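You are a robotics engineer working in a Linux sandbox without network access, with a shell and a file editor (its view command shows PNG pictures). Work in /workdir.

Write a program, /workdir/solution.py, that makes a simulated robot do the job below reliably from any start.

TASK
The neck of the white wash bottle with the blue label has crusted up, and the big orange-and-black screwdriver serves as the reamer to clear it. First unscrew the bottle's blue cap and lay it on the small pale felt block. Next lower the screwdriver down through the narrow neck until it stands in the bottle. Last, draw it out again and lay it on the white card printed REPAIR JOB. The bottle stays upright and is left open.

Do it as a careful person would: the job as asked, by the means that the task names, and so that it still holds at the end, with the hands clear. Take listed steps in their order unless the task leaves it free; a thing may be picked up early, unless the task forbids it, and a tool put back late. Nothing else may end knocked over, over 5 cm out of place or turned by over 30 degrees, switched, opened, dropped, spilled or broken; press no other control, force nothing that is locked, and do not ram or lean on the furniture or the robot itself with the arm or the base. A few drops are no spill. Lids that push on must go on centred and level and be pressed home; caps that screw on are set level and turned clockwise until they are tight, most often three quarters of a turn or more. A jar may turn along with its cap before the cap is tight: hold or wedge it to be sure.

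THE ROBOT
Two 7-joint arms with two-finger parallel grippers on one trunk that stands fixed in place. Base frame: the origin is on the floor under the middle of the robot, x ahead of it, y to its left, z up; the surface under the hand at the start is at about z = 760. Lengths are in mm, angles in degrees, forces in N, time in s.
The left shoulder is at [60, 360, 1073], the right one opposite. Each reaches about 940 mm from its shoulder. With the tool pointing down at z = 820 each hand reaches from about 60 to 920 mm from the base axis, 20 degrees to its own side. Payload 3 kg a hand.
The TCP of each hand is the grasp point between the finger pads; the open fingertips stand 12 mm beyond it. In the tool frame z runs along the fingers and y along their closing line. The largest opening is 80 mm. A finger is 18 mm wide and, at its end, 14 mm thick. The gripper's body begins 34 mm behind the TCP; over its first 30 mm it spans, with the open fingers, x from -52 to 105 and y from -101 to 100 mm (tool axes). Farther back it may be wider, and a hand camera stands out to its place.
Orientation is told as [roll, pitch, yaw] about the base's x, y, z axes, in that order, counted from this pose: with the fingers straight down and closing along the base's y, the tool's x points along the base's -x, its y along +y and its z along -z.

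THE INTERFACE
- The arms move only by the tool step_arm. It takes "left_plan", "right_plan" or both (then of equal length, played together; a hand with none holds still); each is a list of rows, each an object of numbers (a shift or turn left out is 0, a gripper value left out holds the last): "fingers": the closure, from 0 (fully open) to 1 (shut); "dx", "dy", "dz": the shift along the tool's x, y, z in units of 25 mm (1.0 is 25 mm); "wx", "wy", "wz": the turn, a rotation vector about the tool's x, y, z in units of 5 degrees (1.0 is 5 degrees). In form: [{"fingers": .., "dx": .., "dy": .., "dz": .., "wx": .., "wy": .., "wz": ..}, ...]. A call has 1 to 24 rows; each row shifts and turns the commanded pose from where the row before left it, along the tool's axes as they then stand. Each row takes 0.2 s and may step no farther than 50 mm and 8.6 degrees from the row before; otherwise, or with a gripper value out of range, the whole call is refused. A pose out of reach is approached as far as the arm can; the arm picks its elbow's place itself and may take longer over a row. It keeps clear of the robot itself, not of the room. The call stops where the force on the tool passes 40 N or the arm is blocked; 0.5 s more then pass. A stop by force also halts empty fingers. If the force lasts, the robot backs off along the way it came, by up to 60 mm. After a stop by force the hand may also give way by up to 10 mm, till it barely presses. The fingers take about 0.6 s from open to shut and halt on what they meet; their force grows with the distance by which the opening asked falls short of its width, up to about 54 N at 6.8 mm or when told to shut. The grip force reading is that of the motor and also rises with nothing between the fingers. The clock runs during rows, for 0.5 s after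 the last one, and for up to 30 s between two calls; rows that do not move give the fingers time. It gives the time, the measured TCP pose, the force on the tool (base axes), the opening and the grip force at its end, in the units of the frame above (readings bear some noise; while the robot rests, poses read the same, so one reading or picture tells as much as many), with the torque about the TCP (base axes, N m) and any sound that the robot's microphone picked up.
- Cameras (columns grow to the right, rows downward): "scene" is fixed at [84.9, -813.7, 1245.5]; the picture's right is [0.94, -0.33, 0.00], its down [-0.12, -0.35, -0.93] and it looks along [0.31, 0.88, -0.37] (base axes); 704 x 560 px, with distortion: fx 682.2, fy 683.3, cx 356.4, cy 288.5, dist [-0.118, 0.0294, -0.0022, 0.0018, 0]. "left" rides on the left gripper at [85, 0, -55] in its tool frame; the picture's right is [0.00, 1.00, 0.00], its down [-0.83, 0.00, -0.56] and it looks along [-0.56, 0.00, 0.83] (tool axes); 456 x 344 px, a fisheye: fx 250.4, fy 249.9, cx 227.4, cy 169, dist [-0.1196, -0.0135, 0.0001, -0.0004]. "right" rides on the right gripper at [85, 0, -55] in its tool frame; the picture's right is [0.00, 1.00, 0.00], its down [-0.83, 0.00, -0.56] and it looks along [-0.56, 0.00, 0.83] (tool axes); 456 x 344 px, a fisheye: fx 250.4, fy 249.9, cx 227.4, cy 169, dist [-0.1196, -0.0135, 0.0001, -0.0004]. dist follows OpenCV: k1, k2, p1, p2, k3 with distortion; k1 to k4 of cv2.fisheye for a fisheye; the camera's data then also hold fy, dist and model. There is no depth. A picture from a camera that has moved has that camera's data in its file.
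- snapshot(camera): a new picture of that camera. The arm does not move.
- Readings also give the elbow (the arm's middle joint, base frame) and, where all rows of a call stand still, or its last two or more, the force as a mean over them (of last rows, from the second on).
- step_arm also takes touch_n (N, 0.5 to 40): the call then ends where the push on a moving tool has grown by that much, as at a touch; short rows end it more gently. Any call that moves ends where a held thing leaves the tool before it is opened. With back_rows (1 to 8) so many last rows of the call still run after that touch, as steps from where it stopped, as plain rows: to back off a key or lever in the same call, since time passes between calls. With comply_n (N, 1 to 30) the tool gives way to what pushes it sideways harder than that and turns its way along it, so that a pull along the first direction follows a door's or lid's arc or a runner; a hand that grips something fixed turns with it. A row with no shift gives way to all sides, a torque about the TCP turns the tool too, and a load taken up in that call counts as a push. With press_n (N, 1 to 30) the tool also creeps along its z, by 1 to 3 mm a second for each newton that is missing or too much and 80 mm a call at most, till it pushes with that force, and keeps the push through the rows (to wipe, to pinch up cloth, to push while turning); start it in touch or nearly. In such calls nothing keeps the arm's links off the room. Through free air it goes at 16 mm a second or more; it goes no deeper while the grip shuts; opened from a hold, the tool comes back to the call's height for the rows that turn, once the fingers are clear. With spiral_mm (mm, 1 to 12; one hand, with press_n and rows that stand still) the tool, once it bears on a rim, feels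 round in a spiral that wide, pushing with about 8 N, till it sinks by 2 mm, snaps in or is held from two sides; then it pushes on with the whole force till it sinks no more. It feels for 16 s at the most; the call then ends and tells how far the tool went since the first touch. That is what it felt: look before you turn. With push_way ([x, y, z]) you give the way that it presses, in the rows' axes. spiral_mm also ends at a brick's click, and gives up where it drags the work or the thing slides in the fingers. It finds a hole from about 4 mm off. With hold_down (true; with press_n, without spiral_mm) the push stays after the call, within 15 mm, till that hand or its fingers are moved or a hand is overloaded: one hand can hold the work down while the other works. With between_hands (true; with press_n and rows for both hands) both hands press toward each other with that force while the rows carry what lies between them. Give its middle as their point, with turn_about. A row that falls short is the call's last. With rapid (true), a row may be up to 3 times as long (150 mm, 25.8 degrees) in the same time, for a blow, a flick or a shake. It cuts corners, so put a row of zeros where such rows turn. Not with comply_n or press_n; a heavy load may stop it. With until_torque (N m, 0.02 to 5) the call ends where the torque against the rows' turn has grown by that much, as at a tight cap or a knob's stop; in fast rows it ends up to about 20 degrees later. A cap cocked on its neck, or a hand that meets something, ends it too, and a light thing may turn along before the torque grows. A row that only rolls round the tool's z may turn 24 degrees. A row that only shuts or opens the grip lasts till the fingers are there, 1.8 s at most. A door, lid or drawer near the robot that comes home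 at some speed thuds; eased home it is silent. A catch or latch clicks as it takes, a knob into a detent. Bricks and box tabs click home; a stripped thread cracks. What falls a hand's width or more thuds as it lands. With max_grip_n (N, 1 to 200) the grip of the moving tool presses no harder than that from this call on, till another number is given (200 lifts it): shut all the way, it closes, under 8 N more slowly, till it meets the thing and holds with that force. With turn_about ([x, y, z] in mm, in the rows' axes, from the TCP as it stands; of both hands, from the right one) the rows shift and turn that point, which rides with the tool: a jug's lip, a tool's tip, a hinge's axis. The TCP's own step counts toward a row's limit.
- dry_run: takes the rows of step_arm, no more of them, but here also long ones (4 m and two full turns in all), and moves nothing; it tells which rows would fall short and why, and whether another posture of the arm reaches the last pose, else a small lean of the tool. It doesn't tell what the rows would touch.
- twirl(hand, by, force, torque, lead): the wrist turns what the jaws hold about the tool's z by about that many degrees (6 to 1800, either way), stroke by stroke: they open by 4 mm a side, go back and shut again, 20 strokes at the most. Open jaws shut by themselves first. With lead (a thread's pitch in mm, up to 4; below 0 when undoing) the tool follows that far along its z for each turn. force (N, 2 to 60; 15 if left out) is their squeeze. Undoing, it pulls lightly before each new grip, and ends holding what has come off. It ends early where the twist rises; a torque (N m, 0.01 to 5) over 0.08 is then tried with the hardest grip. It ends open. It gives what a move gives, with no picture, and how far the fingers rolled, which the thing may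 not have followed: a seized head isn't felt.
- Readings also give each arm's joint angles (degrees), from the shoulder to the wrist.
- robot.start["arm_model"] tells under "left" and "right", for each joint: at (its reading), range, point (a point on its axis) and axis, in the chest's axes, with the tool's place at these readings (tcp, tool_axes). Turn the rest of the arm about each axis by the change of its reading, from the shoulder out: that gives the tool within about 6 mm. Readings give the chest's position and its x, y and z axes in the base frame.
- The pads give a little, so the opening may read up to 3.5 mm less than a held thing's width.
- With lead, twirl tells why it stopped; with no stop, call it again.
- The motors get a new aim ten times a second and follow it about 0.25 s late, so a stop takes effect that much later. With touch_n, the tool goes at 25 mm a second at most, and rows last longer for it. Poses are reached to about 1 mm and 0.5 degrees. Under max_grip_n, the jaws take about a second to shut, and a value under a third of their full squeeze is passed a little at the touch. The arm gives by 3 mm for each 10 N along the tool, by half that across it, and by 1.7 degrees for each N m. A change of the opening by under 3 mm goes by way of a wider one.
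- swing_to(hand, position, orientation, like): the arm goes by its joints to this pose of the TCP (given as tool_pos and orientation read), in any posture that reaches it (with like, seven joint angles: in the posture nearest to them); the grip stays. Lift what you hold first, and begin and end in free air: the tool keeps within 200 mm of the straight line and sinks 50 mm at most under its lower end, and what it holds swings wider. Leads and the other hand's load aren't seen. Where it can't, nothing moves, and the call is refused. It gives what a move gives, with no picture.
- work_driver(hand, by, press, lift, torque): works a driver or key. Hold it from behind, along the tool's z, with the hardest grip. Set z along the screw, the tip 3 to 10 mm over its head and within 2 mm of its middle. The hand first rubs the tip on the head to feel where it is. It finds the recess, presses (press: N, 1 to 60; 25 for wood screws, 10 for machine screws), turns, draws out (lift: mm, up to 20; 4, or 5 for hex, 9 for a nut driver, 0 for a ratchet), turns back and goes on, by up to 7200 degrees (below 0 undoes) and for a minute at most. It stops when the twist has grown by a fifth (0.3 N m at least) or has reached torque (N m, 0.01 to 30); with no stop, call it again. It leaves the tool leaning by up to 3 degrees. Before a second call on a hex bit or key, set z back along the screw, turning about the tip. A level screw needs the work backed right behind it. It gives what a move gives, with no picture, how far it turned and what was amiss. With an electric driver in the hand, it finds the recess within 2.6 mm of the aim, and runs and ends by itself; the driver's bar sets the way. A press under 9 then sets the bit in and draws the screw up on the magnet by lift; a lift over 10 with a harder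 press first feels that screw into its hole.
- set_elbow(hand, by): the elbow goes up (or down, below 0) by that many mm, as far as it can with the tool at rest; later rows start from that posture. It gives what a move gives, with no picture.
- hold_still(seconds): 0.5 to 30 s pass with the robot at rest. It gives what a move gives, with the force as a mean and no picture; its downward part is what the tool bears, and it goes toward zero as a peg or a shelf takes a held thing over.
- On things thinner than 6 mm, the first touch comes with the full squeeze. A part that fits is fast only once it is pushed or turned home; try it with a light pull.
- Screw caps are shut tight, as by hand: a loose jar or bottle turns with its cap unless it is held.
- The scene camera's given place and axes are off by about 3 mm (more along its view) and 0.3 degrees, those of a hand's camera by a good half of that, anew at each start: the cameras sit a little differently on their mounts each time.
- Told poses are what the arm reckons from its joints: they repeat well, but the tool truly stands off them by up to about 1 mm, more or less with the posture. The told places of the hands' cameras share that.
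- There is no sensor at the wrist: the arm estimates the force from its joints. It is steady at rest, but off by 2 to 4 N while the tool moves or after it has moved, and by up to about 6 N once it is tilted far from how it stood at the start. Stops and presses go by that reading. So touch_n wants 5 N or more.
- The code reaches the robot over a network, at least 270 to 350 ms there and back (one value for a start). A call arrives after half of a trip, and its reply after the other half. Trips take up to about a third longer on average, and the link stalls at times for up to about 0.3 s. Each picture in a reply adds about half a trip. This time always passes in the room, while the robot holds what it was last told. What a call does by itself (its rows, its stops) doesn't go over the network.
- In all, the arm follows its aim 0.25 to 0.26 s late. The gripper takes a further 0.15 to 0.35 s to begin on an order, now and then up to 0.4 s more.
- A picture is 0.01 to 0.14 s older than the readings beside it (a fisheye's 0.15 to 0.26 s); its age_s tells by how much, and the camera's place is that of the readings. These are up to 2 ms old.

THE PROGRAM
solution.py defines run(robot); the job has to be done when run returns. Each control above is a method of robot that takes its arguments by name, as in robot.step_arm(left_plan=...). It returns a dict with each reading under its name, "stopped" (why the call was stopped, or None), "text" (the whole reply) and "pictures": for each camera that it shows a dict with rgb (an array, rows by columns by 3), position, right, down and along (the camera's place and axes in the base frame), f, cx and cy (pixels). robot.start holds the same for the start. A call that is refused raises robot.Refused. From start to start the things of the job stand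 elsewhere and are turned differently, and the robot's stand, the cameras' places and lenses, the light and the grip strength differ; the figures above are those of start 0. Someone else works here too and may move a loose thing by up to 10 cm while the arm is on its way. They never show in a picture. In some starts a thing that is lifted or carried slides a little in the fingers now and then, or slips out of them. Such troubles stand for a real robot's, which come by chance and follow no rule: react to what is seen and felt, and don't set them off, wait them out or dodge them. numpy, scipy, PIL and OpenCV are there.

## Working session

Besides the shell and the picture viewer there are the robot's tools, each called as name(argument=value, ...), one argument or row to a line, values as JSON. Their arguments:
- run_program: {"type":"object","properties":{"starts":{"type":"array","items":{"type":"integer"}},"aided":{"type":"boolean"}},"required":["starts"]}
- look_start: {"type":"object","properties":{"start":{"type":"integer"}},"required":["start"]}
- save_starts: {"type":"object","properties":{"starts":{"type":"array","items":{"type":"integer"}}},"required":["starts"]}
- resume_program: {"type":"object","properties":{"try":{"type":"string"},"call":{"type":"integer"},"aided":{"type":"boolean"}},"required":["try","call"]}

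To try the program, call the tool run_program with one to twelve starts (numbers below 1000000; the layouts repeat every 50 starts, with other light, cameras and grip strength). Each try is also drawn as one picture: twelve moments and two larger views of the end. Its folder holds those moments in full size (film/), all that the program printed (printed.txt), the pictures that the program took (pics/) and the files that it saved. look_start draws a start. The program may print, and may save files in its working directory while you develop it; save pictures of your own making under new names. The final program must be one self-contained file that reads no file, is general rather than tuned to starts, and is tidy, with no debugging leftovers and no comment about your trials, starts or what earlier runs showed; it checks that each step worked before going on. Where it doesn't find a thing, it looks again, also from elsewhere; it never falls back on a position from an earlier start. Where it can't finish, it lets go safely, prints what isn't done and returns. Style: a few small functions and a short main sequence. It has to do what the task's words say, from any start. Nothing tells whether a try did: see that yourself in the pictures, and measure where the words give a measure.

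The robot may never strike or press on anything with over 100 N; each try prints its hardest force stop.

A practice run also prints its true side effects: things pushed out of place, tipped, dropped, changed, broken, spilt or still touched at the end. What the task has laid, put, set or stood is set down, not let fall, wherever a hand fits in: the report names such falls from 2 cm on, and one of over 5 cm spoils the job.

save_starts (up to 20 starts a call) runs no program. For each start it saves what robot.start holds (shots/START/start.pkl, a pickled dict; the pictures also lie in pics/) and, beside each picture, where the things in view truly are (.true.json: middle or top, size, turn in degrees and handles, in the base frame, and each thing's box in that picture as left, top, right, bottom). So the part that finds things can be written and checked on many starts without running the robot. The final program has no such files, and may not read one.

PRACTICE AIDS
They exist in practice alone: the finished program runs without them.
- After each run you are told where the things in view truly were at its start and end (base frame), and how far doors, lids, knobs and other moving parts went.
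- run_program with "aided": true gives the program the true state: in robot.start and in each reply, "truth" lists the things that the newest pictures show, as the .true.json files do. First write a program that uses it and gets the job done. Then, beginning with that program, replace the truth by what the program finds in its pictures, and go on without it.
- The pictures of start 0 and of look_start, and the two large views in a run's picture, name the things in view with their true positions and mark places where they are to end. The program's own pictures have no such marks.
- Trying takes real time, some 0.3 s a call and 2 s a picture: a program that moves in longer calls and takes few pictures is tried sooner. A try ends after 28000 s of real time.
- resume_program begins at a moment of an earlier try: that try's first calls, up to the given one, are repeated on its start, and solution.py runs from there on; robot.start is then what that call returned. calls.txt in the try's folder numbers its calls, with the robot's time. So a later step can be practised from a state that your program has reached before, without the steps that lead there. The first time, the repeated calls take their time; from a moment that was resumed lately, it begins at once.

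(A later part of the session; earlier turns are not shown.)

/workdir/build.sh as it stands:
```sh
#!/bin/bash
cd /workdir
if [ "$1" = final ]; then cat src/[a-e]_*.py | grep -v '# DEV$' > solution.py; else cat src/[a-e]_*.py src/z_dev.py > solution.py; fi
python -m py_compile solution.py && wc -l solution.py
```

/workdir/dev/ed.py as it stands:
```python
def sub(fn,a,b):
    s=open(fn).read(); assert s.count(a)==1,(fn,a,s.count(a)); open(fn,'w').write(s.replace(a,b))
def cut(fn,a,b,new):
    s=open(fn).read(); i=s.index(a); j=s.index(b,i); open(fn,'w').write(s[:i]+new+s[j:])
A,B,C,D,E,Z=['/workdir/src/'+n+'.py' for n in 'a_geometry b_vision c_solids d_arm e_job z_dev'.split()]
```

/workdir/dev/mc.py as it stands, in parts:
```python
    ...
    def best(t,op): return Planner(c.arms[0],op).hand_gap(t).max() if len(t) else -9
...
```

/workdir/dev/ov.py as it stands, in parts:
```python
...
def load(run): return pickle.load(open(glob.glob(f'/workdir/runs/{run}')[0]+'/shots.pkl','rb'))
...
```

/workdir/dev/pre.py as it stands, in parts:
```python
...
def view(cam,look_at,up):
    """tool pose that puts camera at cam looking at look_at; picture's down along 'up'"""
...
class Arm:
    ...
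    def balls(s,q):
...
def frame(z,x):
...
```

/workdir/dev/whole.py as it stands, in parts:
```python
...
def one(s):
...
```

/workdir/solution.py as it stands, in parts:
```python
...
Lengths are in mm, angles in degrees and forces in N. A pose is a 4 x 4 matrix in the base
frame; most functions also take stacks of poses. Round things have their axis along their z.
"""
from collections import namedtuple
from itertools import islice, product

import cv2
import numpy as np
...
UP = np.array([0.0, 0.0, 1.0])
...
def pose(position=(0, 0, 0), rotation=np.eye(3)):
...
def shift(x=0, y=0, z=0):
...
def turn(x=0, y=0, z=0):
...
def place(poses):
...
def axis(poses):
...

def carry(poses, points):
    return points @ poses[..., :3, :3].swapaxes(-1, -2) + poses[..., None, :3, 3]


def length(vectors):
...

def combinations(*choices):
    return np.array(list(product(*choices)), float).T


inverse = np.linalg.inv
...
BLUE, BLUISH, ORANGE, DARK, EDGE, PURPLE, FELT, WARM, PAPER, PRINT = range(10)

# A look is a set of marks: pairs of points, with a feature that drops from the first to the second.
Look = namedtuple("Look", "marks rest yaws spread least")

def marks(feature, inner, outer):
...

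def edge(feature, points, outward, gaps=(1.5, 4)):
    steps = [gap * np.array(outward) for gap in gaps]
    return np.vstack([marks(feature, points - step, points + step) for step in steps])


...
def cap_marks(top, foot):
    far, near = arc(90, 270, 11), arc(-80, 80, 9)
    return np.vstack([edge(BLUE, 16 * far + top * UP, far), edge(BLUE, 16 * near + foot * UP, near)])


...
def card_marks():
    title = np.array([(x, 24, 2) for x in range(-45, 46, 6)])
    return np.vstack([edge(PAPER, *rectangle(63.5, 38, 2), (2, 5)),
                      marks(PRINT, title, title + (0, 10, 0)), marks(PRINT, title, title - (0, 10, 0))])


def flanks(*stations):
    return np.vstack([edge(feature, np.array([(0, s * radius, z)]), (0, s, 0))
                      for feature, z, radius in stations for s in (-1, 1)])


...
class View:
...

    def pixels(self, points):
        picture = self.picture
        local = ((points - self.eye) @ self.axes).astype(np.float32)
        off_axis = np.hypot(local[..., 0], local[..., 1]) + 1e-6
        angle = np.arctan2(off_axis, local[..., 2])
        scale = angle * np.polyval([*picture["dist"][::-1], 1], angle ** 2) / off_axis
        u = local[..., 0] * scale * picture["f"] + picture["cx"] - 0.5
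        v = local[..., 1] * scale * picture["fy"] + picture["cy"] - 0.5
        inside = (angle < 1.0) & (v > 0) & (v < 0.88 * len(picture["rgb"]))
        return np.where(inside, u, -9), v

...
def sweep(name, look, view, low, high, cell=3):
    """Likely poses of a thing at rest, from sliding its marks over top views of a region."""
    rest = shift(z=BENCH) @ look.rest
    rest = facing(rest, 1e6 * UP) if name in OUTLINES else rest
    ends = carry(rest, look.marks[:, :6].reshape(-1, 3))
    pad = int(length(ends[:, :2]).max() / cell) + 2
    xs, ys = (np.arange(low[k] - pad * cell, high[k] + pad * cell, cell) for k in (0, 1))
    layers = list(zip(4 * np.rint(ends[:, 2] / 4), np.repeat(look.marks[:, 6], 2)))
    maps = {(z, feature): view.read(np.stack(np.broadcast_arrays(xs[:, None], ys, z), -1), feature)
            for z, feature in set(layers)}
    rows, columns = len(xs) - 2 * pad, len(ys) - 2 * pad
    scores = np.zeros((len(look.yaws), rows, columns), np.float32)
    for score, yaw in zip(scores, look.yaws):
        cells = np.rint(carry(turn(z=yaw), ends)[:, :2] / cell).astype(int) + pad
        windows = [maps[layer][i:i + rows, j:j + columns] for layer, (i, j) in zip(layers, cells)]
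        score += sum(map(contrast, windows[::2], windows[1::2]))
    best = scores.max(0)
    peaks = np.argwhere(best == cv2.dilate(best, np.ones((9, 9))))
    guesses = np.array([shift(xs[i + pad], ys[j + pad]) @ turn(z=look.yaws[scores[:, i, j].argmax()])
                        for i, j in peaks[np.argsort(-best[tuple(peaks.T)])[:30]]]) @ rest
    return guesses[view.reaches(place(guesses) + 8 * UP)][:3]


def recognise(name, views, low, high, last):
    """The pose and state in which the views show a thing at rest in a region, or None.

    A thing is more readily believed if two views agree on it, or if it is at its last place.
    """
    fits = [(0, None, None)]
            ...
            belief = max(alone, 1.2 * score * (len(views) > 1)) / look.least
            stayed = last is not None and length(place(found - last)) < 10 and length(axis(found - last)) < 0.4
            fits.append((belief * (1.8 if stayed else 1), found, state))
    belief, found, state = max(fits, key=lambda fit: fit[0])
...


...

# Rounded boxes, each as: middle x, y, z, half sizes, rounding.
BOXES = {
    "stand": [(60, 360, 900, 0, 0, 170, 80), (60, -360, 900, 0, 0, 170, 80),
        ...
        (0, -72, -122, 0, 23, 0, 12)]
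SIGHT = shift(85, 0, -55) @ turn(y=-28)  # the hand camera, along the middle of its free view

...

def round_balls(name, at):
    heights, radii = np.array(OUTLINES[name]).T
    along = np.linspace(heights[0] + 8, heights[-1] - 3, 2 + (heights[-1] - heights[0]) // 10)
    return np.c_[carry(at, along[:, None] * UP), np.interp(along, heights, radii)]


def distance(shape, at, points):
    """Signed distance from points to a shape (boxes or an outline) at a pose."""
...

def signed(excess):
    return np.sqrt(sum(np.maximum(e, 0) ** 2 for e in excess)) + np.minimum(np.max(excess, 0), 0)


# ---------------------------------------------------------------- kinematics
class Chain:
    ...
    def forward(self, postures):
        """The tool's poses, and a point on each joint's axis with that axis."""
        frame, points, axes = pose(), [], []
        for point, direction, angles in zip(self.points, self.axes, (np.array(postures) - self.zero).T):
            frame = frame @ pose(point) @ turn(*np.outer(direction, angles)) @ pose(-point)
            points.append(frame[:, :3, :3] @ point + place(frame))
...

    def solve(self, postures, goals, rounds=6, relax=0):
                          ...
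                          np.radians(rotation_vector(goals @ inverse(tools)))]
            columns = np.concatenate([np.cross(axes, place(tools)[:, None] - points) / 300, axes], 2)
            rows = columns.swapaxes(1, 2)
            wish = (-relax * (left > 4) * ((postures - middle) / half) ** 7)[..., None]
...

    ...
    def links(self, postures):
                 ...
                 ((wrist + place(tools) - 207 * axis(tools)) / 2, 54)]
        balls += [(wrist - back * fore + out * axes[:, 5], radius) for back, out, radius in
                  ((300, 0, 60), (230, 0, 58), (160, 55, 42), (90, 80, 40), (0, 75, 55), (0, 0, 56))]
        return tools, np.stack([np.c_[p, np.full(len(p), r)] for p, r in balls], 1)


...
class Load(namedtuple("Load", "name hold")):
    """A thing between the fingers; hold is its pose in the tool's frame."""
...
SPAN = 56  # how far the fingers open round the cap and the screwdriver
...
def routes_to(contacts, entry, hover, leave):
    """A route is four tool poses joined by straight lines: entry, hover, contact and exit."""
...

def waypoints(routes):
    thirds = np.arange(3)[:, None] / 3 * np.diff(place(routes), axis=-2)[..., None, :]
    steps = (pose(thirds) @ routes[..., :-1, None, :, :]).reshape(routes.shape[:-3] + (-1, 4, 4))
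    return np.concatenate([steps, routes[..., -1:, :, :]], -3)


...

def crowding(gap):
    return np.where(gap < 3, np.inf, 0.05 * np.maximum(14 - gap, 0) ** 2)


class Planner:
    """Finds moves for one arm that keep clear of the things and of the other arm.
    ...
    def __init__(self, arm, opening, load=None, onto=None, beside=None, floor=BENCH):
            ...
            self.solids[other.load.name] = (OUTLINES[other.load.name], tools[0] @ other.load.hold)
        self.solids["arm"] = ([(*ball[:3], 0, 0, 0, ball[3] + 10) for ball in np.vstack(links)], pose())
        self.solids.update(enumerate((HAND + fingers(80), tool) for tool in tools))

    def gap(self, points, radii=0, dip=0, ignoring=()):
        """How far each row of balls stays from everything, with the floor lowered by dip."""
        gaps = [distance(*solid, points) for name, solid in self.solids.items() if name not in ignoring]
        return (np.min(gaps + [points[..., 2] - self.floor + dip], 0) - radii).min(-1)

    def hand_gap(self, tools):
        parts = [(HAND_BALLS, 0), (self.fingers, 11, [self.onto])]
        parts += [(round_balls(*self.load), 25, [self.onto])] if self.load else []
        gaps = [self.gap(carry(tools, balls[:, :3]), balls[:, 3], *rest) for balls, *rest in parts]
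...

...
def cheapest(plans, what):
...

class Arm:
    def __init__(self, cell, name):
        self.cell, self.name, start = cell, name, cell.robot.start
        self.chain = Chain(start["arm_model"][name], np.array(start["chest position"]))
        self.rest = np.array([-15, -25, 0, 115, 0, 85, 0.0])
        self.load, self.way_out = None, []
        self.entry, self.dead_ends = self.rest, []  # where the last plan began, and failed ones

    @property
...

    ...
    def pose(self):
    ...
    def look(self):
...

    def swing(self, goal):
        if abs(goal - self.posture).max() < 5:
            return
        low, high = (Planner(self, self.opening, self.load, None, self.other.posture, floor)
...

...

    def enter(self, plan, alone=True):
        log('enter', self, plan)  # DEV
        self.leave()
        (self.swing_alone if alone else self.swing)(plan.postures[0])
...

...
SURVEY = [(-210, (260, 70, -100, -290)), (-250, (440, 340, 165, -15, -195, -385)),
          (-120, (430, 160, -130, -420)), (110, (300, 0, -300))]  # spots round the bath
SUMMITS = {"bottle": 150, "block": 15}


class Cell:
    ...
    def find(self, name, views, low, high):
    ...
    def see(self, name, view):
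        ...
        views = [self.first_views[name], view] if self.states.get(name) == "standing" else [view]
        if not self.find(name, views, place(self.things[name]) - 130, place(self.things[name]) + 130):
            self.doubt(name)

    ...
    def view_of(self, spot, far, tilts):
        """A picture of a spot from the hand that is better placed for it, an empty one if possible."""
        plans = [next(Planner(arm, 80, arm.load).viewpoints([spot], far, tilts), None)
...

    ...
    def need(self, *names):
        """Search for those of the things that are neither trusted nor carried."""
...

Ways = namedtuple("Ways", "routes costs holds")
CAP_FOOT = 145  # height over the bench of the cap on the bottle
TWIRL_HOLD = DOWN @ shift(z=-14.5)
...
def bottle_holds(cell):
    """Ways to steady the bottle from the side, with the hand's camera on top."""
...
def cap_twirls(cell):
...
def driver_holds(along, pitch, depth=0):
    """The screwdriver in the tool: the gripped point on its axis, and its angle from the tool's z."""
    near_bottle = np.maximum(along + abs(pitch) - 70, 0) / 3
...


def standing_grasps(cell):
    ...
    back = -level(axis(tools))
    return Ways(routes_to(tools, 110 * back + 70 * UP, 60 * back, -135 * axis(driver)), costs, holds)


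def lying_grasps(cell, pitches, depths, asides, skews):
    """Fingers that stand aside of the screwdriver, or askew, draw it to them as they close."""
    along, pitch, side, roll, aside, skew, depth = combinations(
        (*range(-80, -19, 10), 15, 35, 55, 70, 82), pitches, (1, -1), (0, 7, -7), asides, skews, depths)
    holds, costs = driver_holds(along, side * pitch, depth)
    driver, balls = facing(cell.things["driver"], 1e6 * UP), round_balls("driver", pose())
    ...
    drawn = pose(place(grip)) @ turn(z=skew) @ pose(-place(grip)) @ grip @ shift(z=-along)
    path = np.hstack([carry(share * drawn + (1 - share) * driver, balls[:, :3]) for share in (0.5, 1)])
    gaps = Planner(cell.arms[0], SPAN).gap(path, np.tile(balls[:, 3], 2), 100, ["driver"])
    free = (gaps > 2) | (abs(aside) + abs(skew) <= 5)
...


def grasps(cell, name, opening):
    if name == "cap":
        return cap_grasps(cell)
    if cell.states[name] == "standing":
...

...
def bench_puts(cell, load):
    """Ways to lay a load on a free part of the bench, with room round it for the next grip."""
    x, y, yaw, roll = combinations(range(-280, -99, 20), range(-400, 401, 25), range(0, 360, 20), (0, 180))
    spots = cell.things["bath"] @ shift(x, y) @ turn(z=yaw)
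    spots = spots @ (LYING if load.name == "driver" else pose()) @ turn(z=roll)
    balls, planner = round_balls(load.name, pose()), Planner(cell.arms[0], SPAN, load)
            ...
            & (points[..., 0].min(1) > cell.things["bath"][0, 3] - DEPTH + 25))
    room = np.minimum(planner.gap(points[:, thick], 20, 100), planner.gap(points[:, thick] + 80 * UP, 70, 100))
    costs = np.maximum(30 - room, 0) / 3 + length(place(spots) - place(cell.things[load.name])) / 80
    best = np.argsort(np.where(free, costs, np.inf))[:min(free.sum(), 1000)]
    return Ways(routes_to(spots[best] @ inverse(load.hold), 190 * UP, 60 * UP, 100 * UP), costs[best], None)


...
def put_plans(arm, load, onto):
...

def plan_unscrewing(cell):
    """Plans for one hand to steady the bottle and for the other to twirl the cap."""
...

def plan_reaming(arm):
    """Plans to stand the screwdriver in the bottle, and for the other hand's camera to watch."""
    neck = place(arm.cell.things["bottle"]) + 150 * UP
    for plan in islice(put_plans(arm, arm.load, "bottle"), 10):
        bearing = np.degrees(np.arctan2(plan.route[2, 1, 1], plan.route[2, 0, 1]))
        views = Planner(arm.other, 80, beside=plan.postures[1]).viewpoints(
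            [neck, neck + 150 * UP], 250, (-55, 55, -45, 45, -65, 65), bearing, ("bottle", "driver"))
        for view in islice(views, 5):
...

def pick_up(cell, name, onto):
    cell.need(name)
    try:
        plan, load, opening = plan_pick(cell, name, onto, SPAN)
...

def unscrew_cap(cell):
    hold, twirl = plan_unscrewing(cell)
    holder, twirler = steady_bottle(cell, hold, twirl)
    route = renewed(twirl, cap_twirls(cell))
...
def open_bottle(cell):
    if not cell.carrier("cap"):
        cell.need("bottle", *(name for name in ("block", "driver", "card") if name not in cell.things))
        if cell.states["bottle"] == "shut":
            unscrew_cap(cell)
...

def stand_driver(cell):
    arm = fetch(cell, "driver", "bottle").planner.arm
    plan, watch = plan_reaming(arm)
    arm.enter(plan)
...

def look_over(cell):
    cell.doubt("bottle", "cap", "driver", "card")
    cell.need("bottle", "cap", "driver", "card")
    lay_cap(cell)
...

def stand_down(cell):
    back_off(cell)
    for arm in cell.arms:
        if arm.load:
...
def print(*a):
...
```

```bash
cd /workdir; cp -r src src_before_tidy; cd dev; cat > e2.py <<'EOF'
from ed import *
# geometry
sub(A,'''frame; most functions also take stacks of poses. Round things have their axis along their z.
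"""''','''frame; most functions also take stacks of poses. Round things have their axis along their z.

The hand cameras find each thing by fitting its outline to the picture. The ultrasonic bath is
the landmark for what is fixed on the bench. Every move is chosen from many candidates for its
clearance, and checked by a new look or by feel. The job itself is at the end of the file.
"""''')
sub(A,'''def carry(poses, points):
''','''def carry(poses, points):
    """Points that ride with the poses, in the base frame."""
''')
sub(A,'''def combinations(*choices):
''','''def combinations(*choices):
    """One array for each list of choices; together they run through all combinations."""
''')
# vision
sub(B,'''def edge(feature, points, outward, gaps=(1.5, 4)):
''','''def edge(feature, points, outward, gaps=(1.5, 4)):
    """Marks that straddle an outline."""
''')
sub(B,'''    return np.vstack([edge(BLUE, 16 * far + top * UP, far), edge(BLUE, 16 * near + foot * UP, near)])''',
'''    return np.vstack([edge(BLUE, 16 * far + top * UP, far),
                      edge(BLUE, 16 * near + foot * UP, near)])''')
sub(B,'''                      marks(PRINT, title, title + (0, 10, 0)), marks(PRINT, title, title - (0, 10, 0))])''',
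'''                      marks(PRINT, title, title + (0, 10, 0)),
                      marks(PRINT, title, title - (0, 10, 0))])''')
sub(B,'''def flanks(*stations):
''','''def flanks(*stations):
    """Marks on both sides of the screwdriver, at each station of: feature, z, radius."""
''')
sub(B,'''# A look is a set of marks: pairs of points, with a feature that drops from the first to the second.
''','''# A mark is a pair of points, with a feature that drops from the first to the second. A look holds
# a thing's marks, its pose at rest, the yaws to try, the spread of its fit and the least score.
''')
sub(B,'''    def pixels(self, points):
''','''    def pixels(self, points):
        """Columns and rows of points through the fisheye; off the picture if out of clear view."""
''')
sub(B,'''    guesses = np.array([shift(xs[i + pad], ys[j + pad]) @ turn(z=look.yaws[scores[:, i, j].argmax()])
                        for i, j in peaks[np.argsort(-best[tuple(peaks.T)])[:30]]]) @ rest
''','''    i, j = peaks[np.argsort(-best[tuple(peaks.T)])[:30]].T
    yaws = np.array(look.yaws)[scores[:, i, j].argmax(0)]
    guesses = shift(xs[i + pad], ys[j + pad]) @ turn(z=yaws) @ rest
''')
sub(B,'''            stayed = last is not None and length(place(found - last)) < 10 and length(axis(found - last)) < 0.4
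''','''            stayed = (last is not None and length(place(found - last)) < 10
                      and length(axis(found - last)) < 0.4)
''')
# solids
sub(C,'''# Rounded boxes, each as: middle x, y, z, half sizes, rounding.
''','''# Rounded boxes in each thing's own frame, each as: middle x, y, z, half sizes, rounding.
''')
sub(C,'''def round_balls(name, at):
''','''def round_balls(name, at):
    """Balls along the axis of a round thing at a pose."""
''')
sub(C,'''def signed(excess):
    return np.sqrt(sum(np.maximum(e, 0) ** 2 for e in excess)) + np.minimum(np.max(excess, 0), 0)
''','''def signed(excess):
    """Signed distance to a box, from how far points lie beyond each pair of its faces."""
    return np.sqrt(sum(np.maximum(e, 0) ** 2 for e in excess)) + np.minimum(np.max(excess, 0), 0)
''')
sub(C,'''        frame, points, axes = pose(), [], []
        for point, direction, angles in zip(self.points, self.axes, (np.array(postures) - self.zero).T):
''','''        frame, points, axes, changes = pose(), [], [], np.array(postures) - self.zero
        for point, direction, angles in zip(self.points, self.axes, changes.T):
''')
sub(C,'''            columns = np.concatenate([np.cross(axes, place(tools)[:, None] - points) / 300, axes], 2)
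''','''            columns = np.dstack([np.cross(axes, place(tools)[:, None] - points) / 300, axes])
''')
sub(C,'''        balls += [(wrist - back * fore + out * axes[:, 5], radius) for back, out, radius in
                  ((300, 0, 60), (230, 0, 58), (160, 55, 42), (90, 80, 40), (0, 75, 55), (0, 0, 56))]
''','''        balls += [(wrist - back * fore + out * axes[:, 5], radius) for back, out, radius in FOREARM]
''')
sub(C,'''SIGHT = shift''','''# Balls round the forearm, each as: way back from the wrist, way out along its axis, radius.
FOREARM = [(300, 0, 60), (230, 0, 58), (160, 55, 42), (90, 80, 40), (0, 75, 55), (0, 0, 56)]
SIGHT = shift''')
# planner
sub(D,'''def waypoints(routes):
''','''def waypoints(routes):
    """The routes' poses, with two more on each line between them."""
''')
sub(D,'''def crowding(gap):
''','''def crowding(gap):
    """The cost of having little room."""
''')
sub(D,'''        self.solids["arm"] = ([(*ball[:3], 0, 0, 0, ball[3] + 10) for ball in np.vstack(links)], pose())
''','''        boxes = [(*ball[:3], 0, 0, 0, ball[3] + 10) for ball in np.vstack(links)]
        self.solids["arm"] = (boxes, pose())
''')
sub(D,'''        gaps = [distance(*solid, points) for name, solid in self.solids.items() if name not in ignoring]
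''','''        gaps = [distance(*solid, points)
                for name, solid in self.solids.items() if name not in ignoring]
''')
sub(D,'''    def hand_gap(self, tools):
''','''    def hand_gap(self, tools):
        """The room round the hand and its load at each pose; none if a finger grazes the bench."""
''')
sub(D,'''class Arm:
''','''class Arm:
    """One arm: its readings, its checked moves, its load and its way back into free air."""

''')
sub(D,'''    def swing(self, goal):
''','''    def swing(self, goal):
        """Go by the joints to a posture, high over the bench."""
''')
sub(D,'''    def enter(self, plan, alone=True):
''','''    def enter(self, plan, alone=True):
        """Go to the plan's entry pose."""
''')
sub(D,'''        self.entry, self.dead_ends = self.rest, []  # where the last plan began, and failed ones
''','''        self.entry, self.dead_ends = self.rest, []  # entry postures: the last, and those to avoid
''')
sub(D,'''        if not self.find(name, views, place(self.things[name]) - 130, place(self.things[name]) + 130):
''','''        spot = place(self.things[name])
        if not self.find(name, views, spot - 130, spot + 130):
''')
sub(D,'''        """A picture of a spot from the hand that is better placed for it, an empty one if possible."""''',
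'''        """A picture of a spot from the hand that is better placed, an empty one if possible."""''')
sub(D,'''          (-120, (430, 160, -130, -420)), (110, (300, 0, -300))]  # spots round the bath
SUMMITS = {"bottle": 150, "block": 15}
''','''          (-120, (430, 160, -130, -420)), (110, (300, 0, -300))]  # rows of spots round the bath
SUMMITS = {"bottle": 150, "block": 15}  # how high to look for things
''')
# job
sub(E,'''Ways = namedtuple("Ways", "routes costs holds")
''','''Ways = namedtuple("Ways", "routes costs holds")  # a hold is the gripped thing's pose in the tool
''')
sub(E,'''    """The screwdriver in the tool: the gripped point on its axis, and its angle from the tool's z."""''',
'''    """Holds and their costs, by the gripped point on the axis and the angle from the tool's z."""''')
sub(E,'''    return Ways(routes_to(tools, 110 * back + 70 * UP, 60 * back, -135 * axis(driver)), costs, holds)
''','''    routes = routes_to(tools, 110 * back + 70 * UP, 60 * back, -135 * axis(driver))
    return Ways(routes, costs, holds)
''')
sub(E,'''    along, pitch, side, roll, aside, skew, depth = combinations(
        (*range(-80, -19, 10), 15, 35, 55, 70, 82), pitches, (1, -1), (0, 7, -7), asides, skews, depths)
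''','''    handle, shaft = range(-80, -19, 10), (15, 35, 55, 70, 82)
    along, pitch, side, roll, aside, skew, depth = combinations(
        (*handle, *shaft), pitches, (1, -1), (0, 7, -7), asides, skews, depths)
''')
sub(E,'''    path = np.hstack([carry(share * drawn + (1 - share) * driver, balls[:, :3]) for share in (0.5, 1)])
''','''    path = np.hstack([carry(at, balls[:, :3]) for at in ((driver + drawn) / 2, drawn)])
''')
sub(E,'''def grasps(cell, name, opening):
''','''def grasps(cell, name, opening):
    """Ways to take a thing; wide open fingers have more ways into a tight place."""
''')
sub(E,'''    x, y, yaw, roll = combinations(range(-280, -99, 20), range(-400, 401, 25), range(0, 360, 20), (0, 180))
''','''    x, y, yaw, roll = combinations(
        range(-280, -99, 20), range(-400, 401, 25), range(0, 360, 20), (0, 180))
''')
sub(E,'''    room = np.minimum(planner.gap(points[:, thick], 20, 100), planner.gap(points[:, thick] + 80 * UP, 70, 100))
''','''    room = np.minimum(planner.gap(points[:, thick], 20, 100),
                      planner.gap(points[:, thick] + 80 * UP, 70, 100))
''')
sub(E,'''    return Ways(routes_to(spots[best] @ inverse(load.hold), 190 * UP, 60 * UP, 100 * UP), costs[best], None)
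''','''    tools = spots[best] @ inverse(load.hold)
    return Ways(routes_to(tools, 190 * UP, 60 * UP, 100 * UP), costs[best], None)
''')
cut(E,'def plan_unscrewing(cell):','def plan_reaming(arm):','''def plan_twirl(arm, twirls, hold):
    """A plan to twirl the cap beside the hand that steadies the bottle, or None."""
    if Planner(arm, 40, beside=hold.postures[2]).hand_gap(twirls.routes[:, 2]).min() <= 3:
        return None
    planner = Planner(arm, SPAN, beside=hold.postures[::2])
    return next(planner.plans(twirls.routes, twirls.costs), None)


def plan_unscrewing(cell):
    """Plans for one hand to steady the bottle and for the other to twirl the cap."""
    holds, twirls, options = bottle_holds(cell), cap_twirls(cell), []
    for twirler in cell.arms:
        put = next(put_plans(twirler, Load("cap", TWIRL_HOLD), "block"), None)
        in_the_way = np.maximum(-holds.routes[:, 2, 1, 2] * np.sign(twirler.chain.points[1, 1]), 0)
        plans = Planner(twirler.other, 80).plans(holds.routes, holds.costs + 4 * in_the_way)
        for hold in islice(plans, 20):
            twirl = plan_twirl(twirler, twirls, hold)
            if twirl:
                options.append((hold.cost + twirl.cost + (put.cost if put else 99), hold, twirl))
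                break
    return cheapest(options, "unscrew the cap")[1:]


''')
sub(E,'''    neck = place(arm.cell.things["bottle"]) + 150 * UP
''','''    neck_and_handle = place(arm.cell.things["bottle"]) + np.outer((150, 300), UP)
''')
sub(E,'''            [neck, neck + 150 * UP], 250,''','''            neck_and_handle, 250,''')
sub(E,'''def pick_up(cell, name, onto):
''','''def pick_up(cell, name, onto):
    """Grip and lift a thing that is to go onto another one; return the arm that holds it."""
''')
sub(E,'''def unscrew_cap(cell):
''','''def unscrew_cap(cell):
    """Twirl the cap off and lift it, then let go of the bottle."""
''')
sub(E,'''        cell.need("bottle", *(name for name in ("block", "driver", "card") if name not in cell.things))
''','''        unseen = [name for name in ("block", "driver", "card") if name not in cell.things]
        cell.need("bottle", *unseen)
''')
sub(E,'''def stand_driver(cell):
''','''def stand_driver(cell):
    """Line the screwdriver up with the neck, lower it till it stands, and let go of it."""
''')
sub(E,'''def look_over(cell):
''','''def look_over(cell):
    """Take a last look at everything, and put right what is out of place."""
''')
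sub(E,'''def stand_down(cell):
''','''def stand_down(cell):
    """Lay down what is still carried, and raise both hands clear of the bench."""
''')
EOF
python e2.py; cd ..; ./build.sh final; awk 'length>100{print FNR": "length": "$0}' solution.py; ./build.sh; cd dev; python - <<'EOF'
from whole import *
for s in (0,16,28): print(one(s))
EOF
```

```text
1266 solution.py
1346 solution.py
0 hold L c4.7 g9 tw R c3.3 g13 put R c1.6 g18 | pick56 L c5.0 g9(t-50 p91) ins L c2.4 g14 w R c6.5 g59 | draw L c4.7 g12(t-50 p-75) card L c6.3 g13 7s
16 hold L c5.8 g9 tw R c3.8 g13 put R c2.2 g19 | pick56 L c13.2 g13(t54 p81) ?shaft ins L c1.9 g27 w R c6.8 g81 | draw L c4.3 g12(t-50 p-75) card L c3.8 g15 9s
28 hold L c6.7 g9 tw R c3.7 g13 put R c7.1 g12 | pick56 R c12.3 g6(t-85 p41) ins R c1.7 g80 w L c6.0 g95 | draw L c3.7 g12(t-50 p-75) card L c5.1 g13 9s
```

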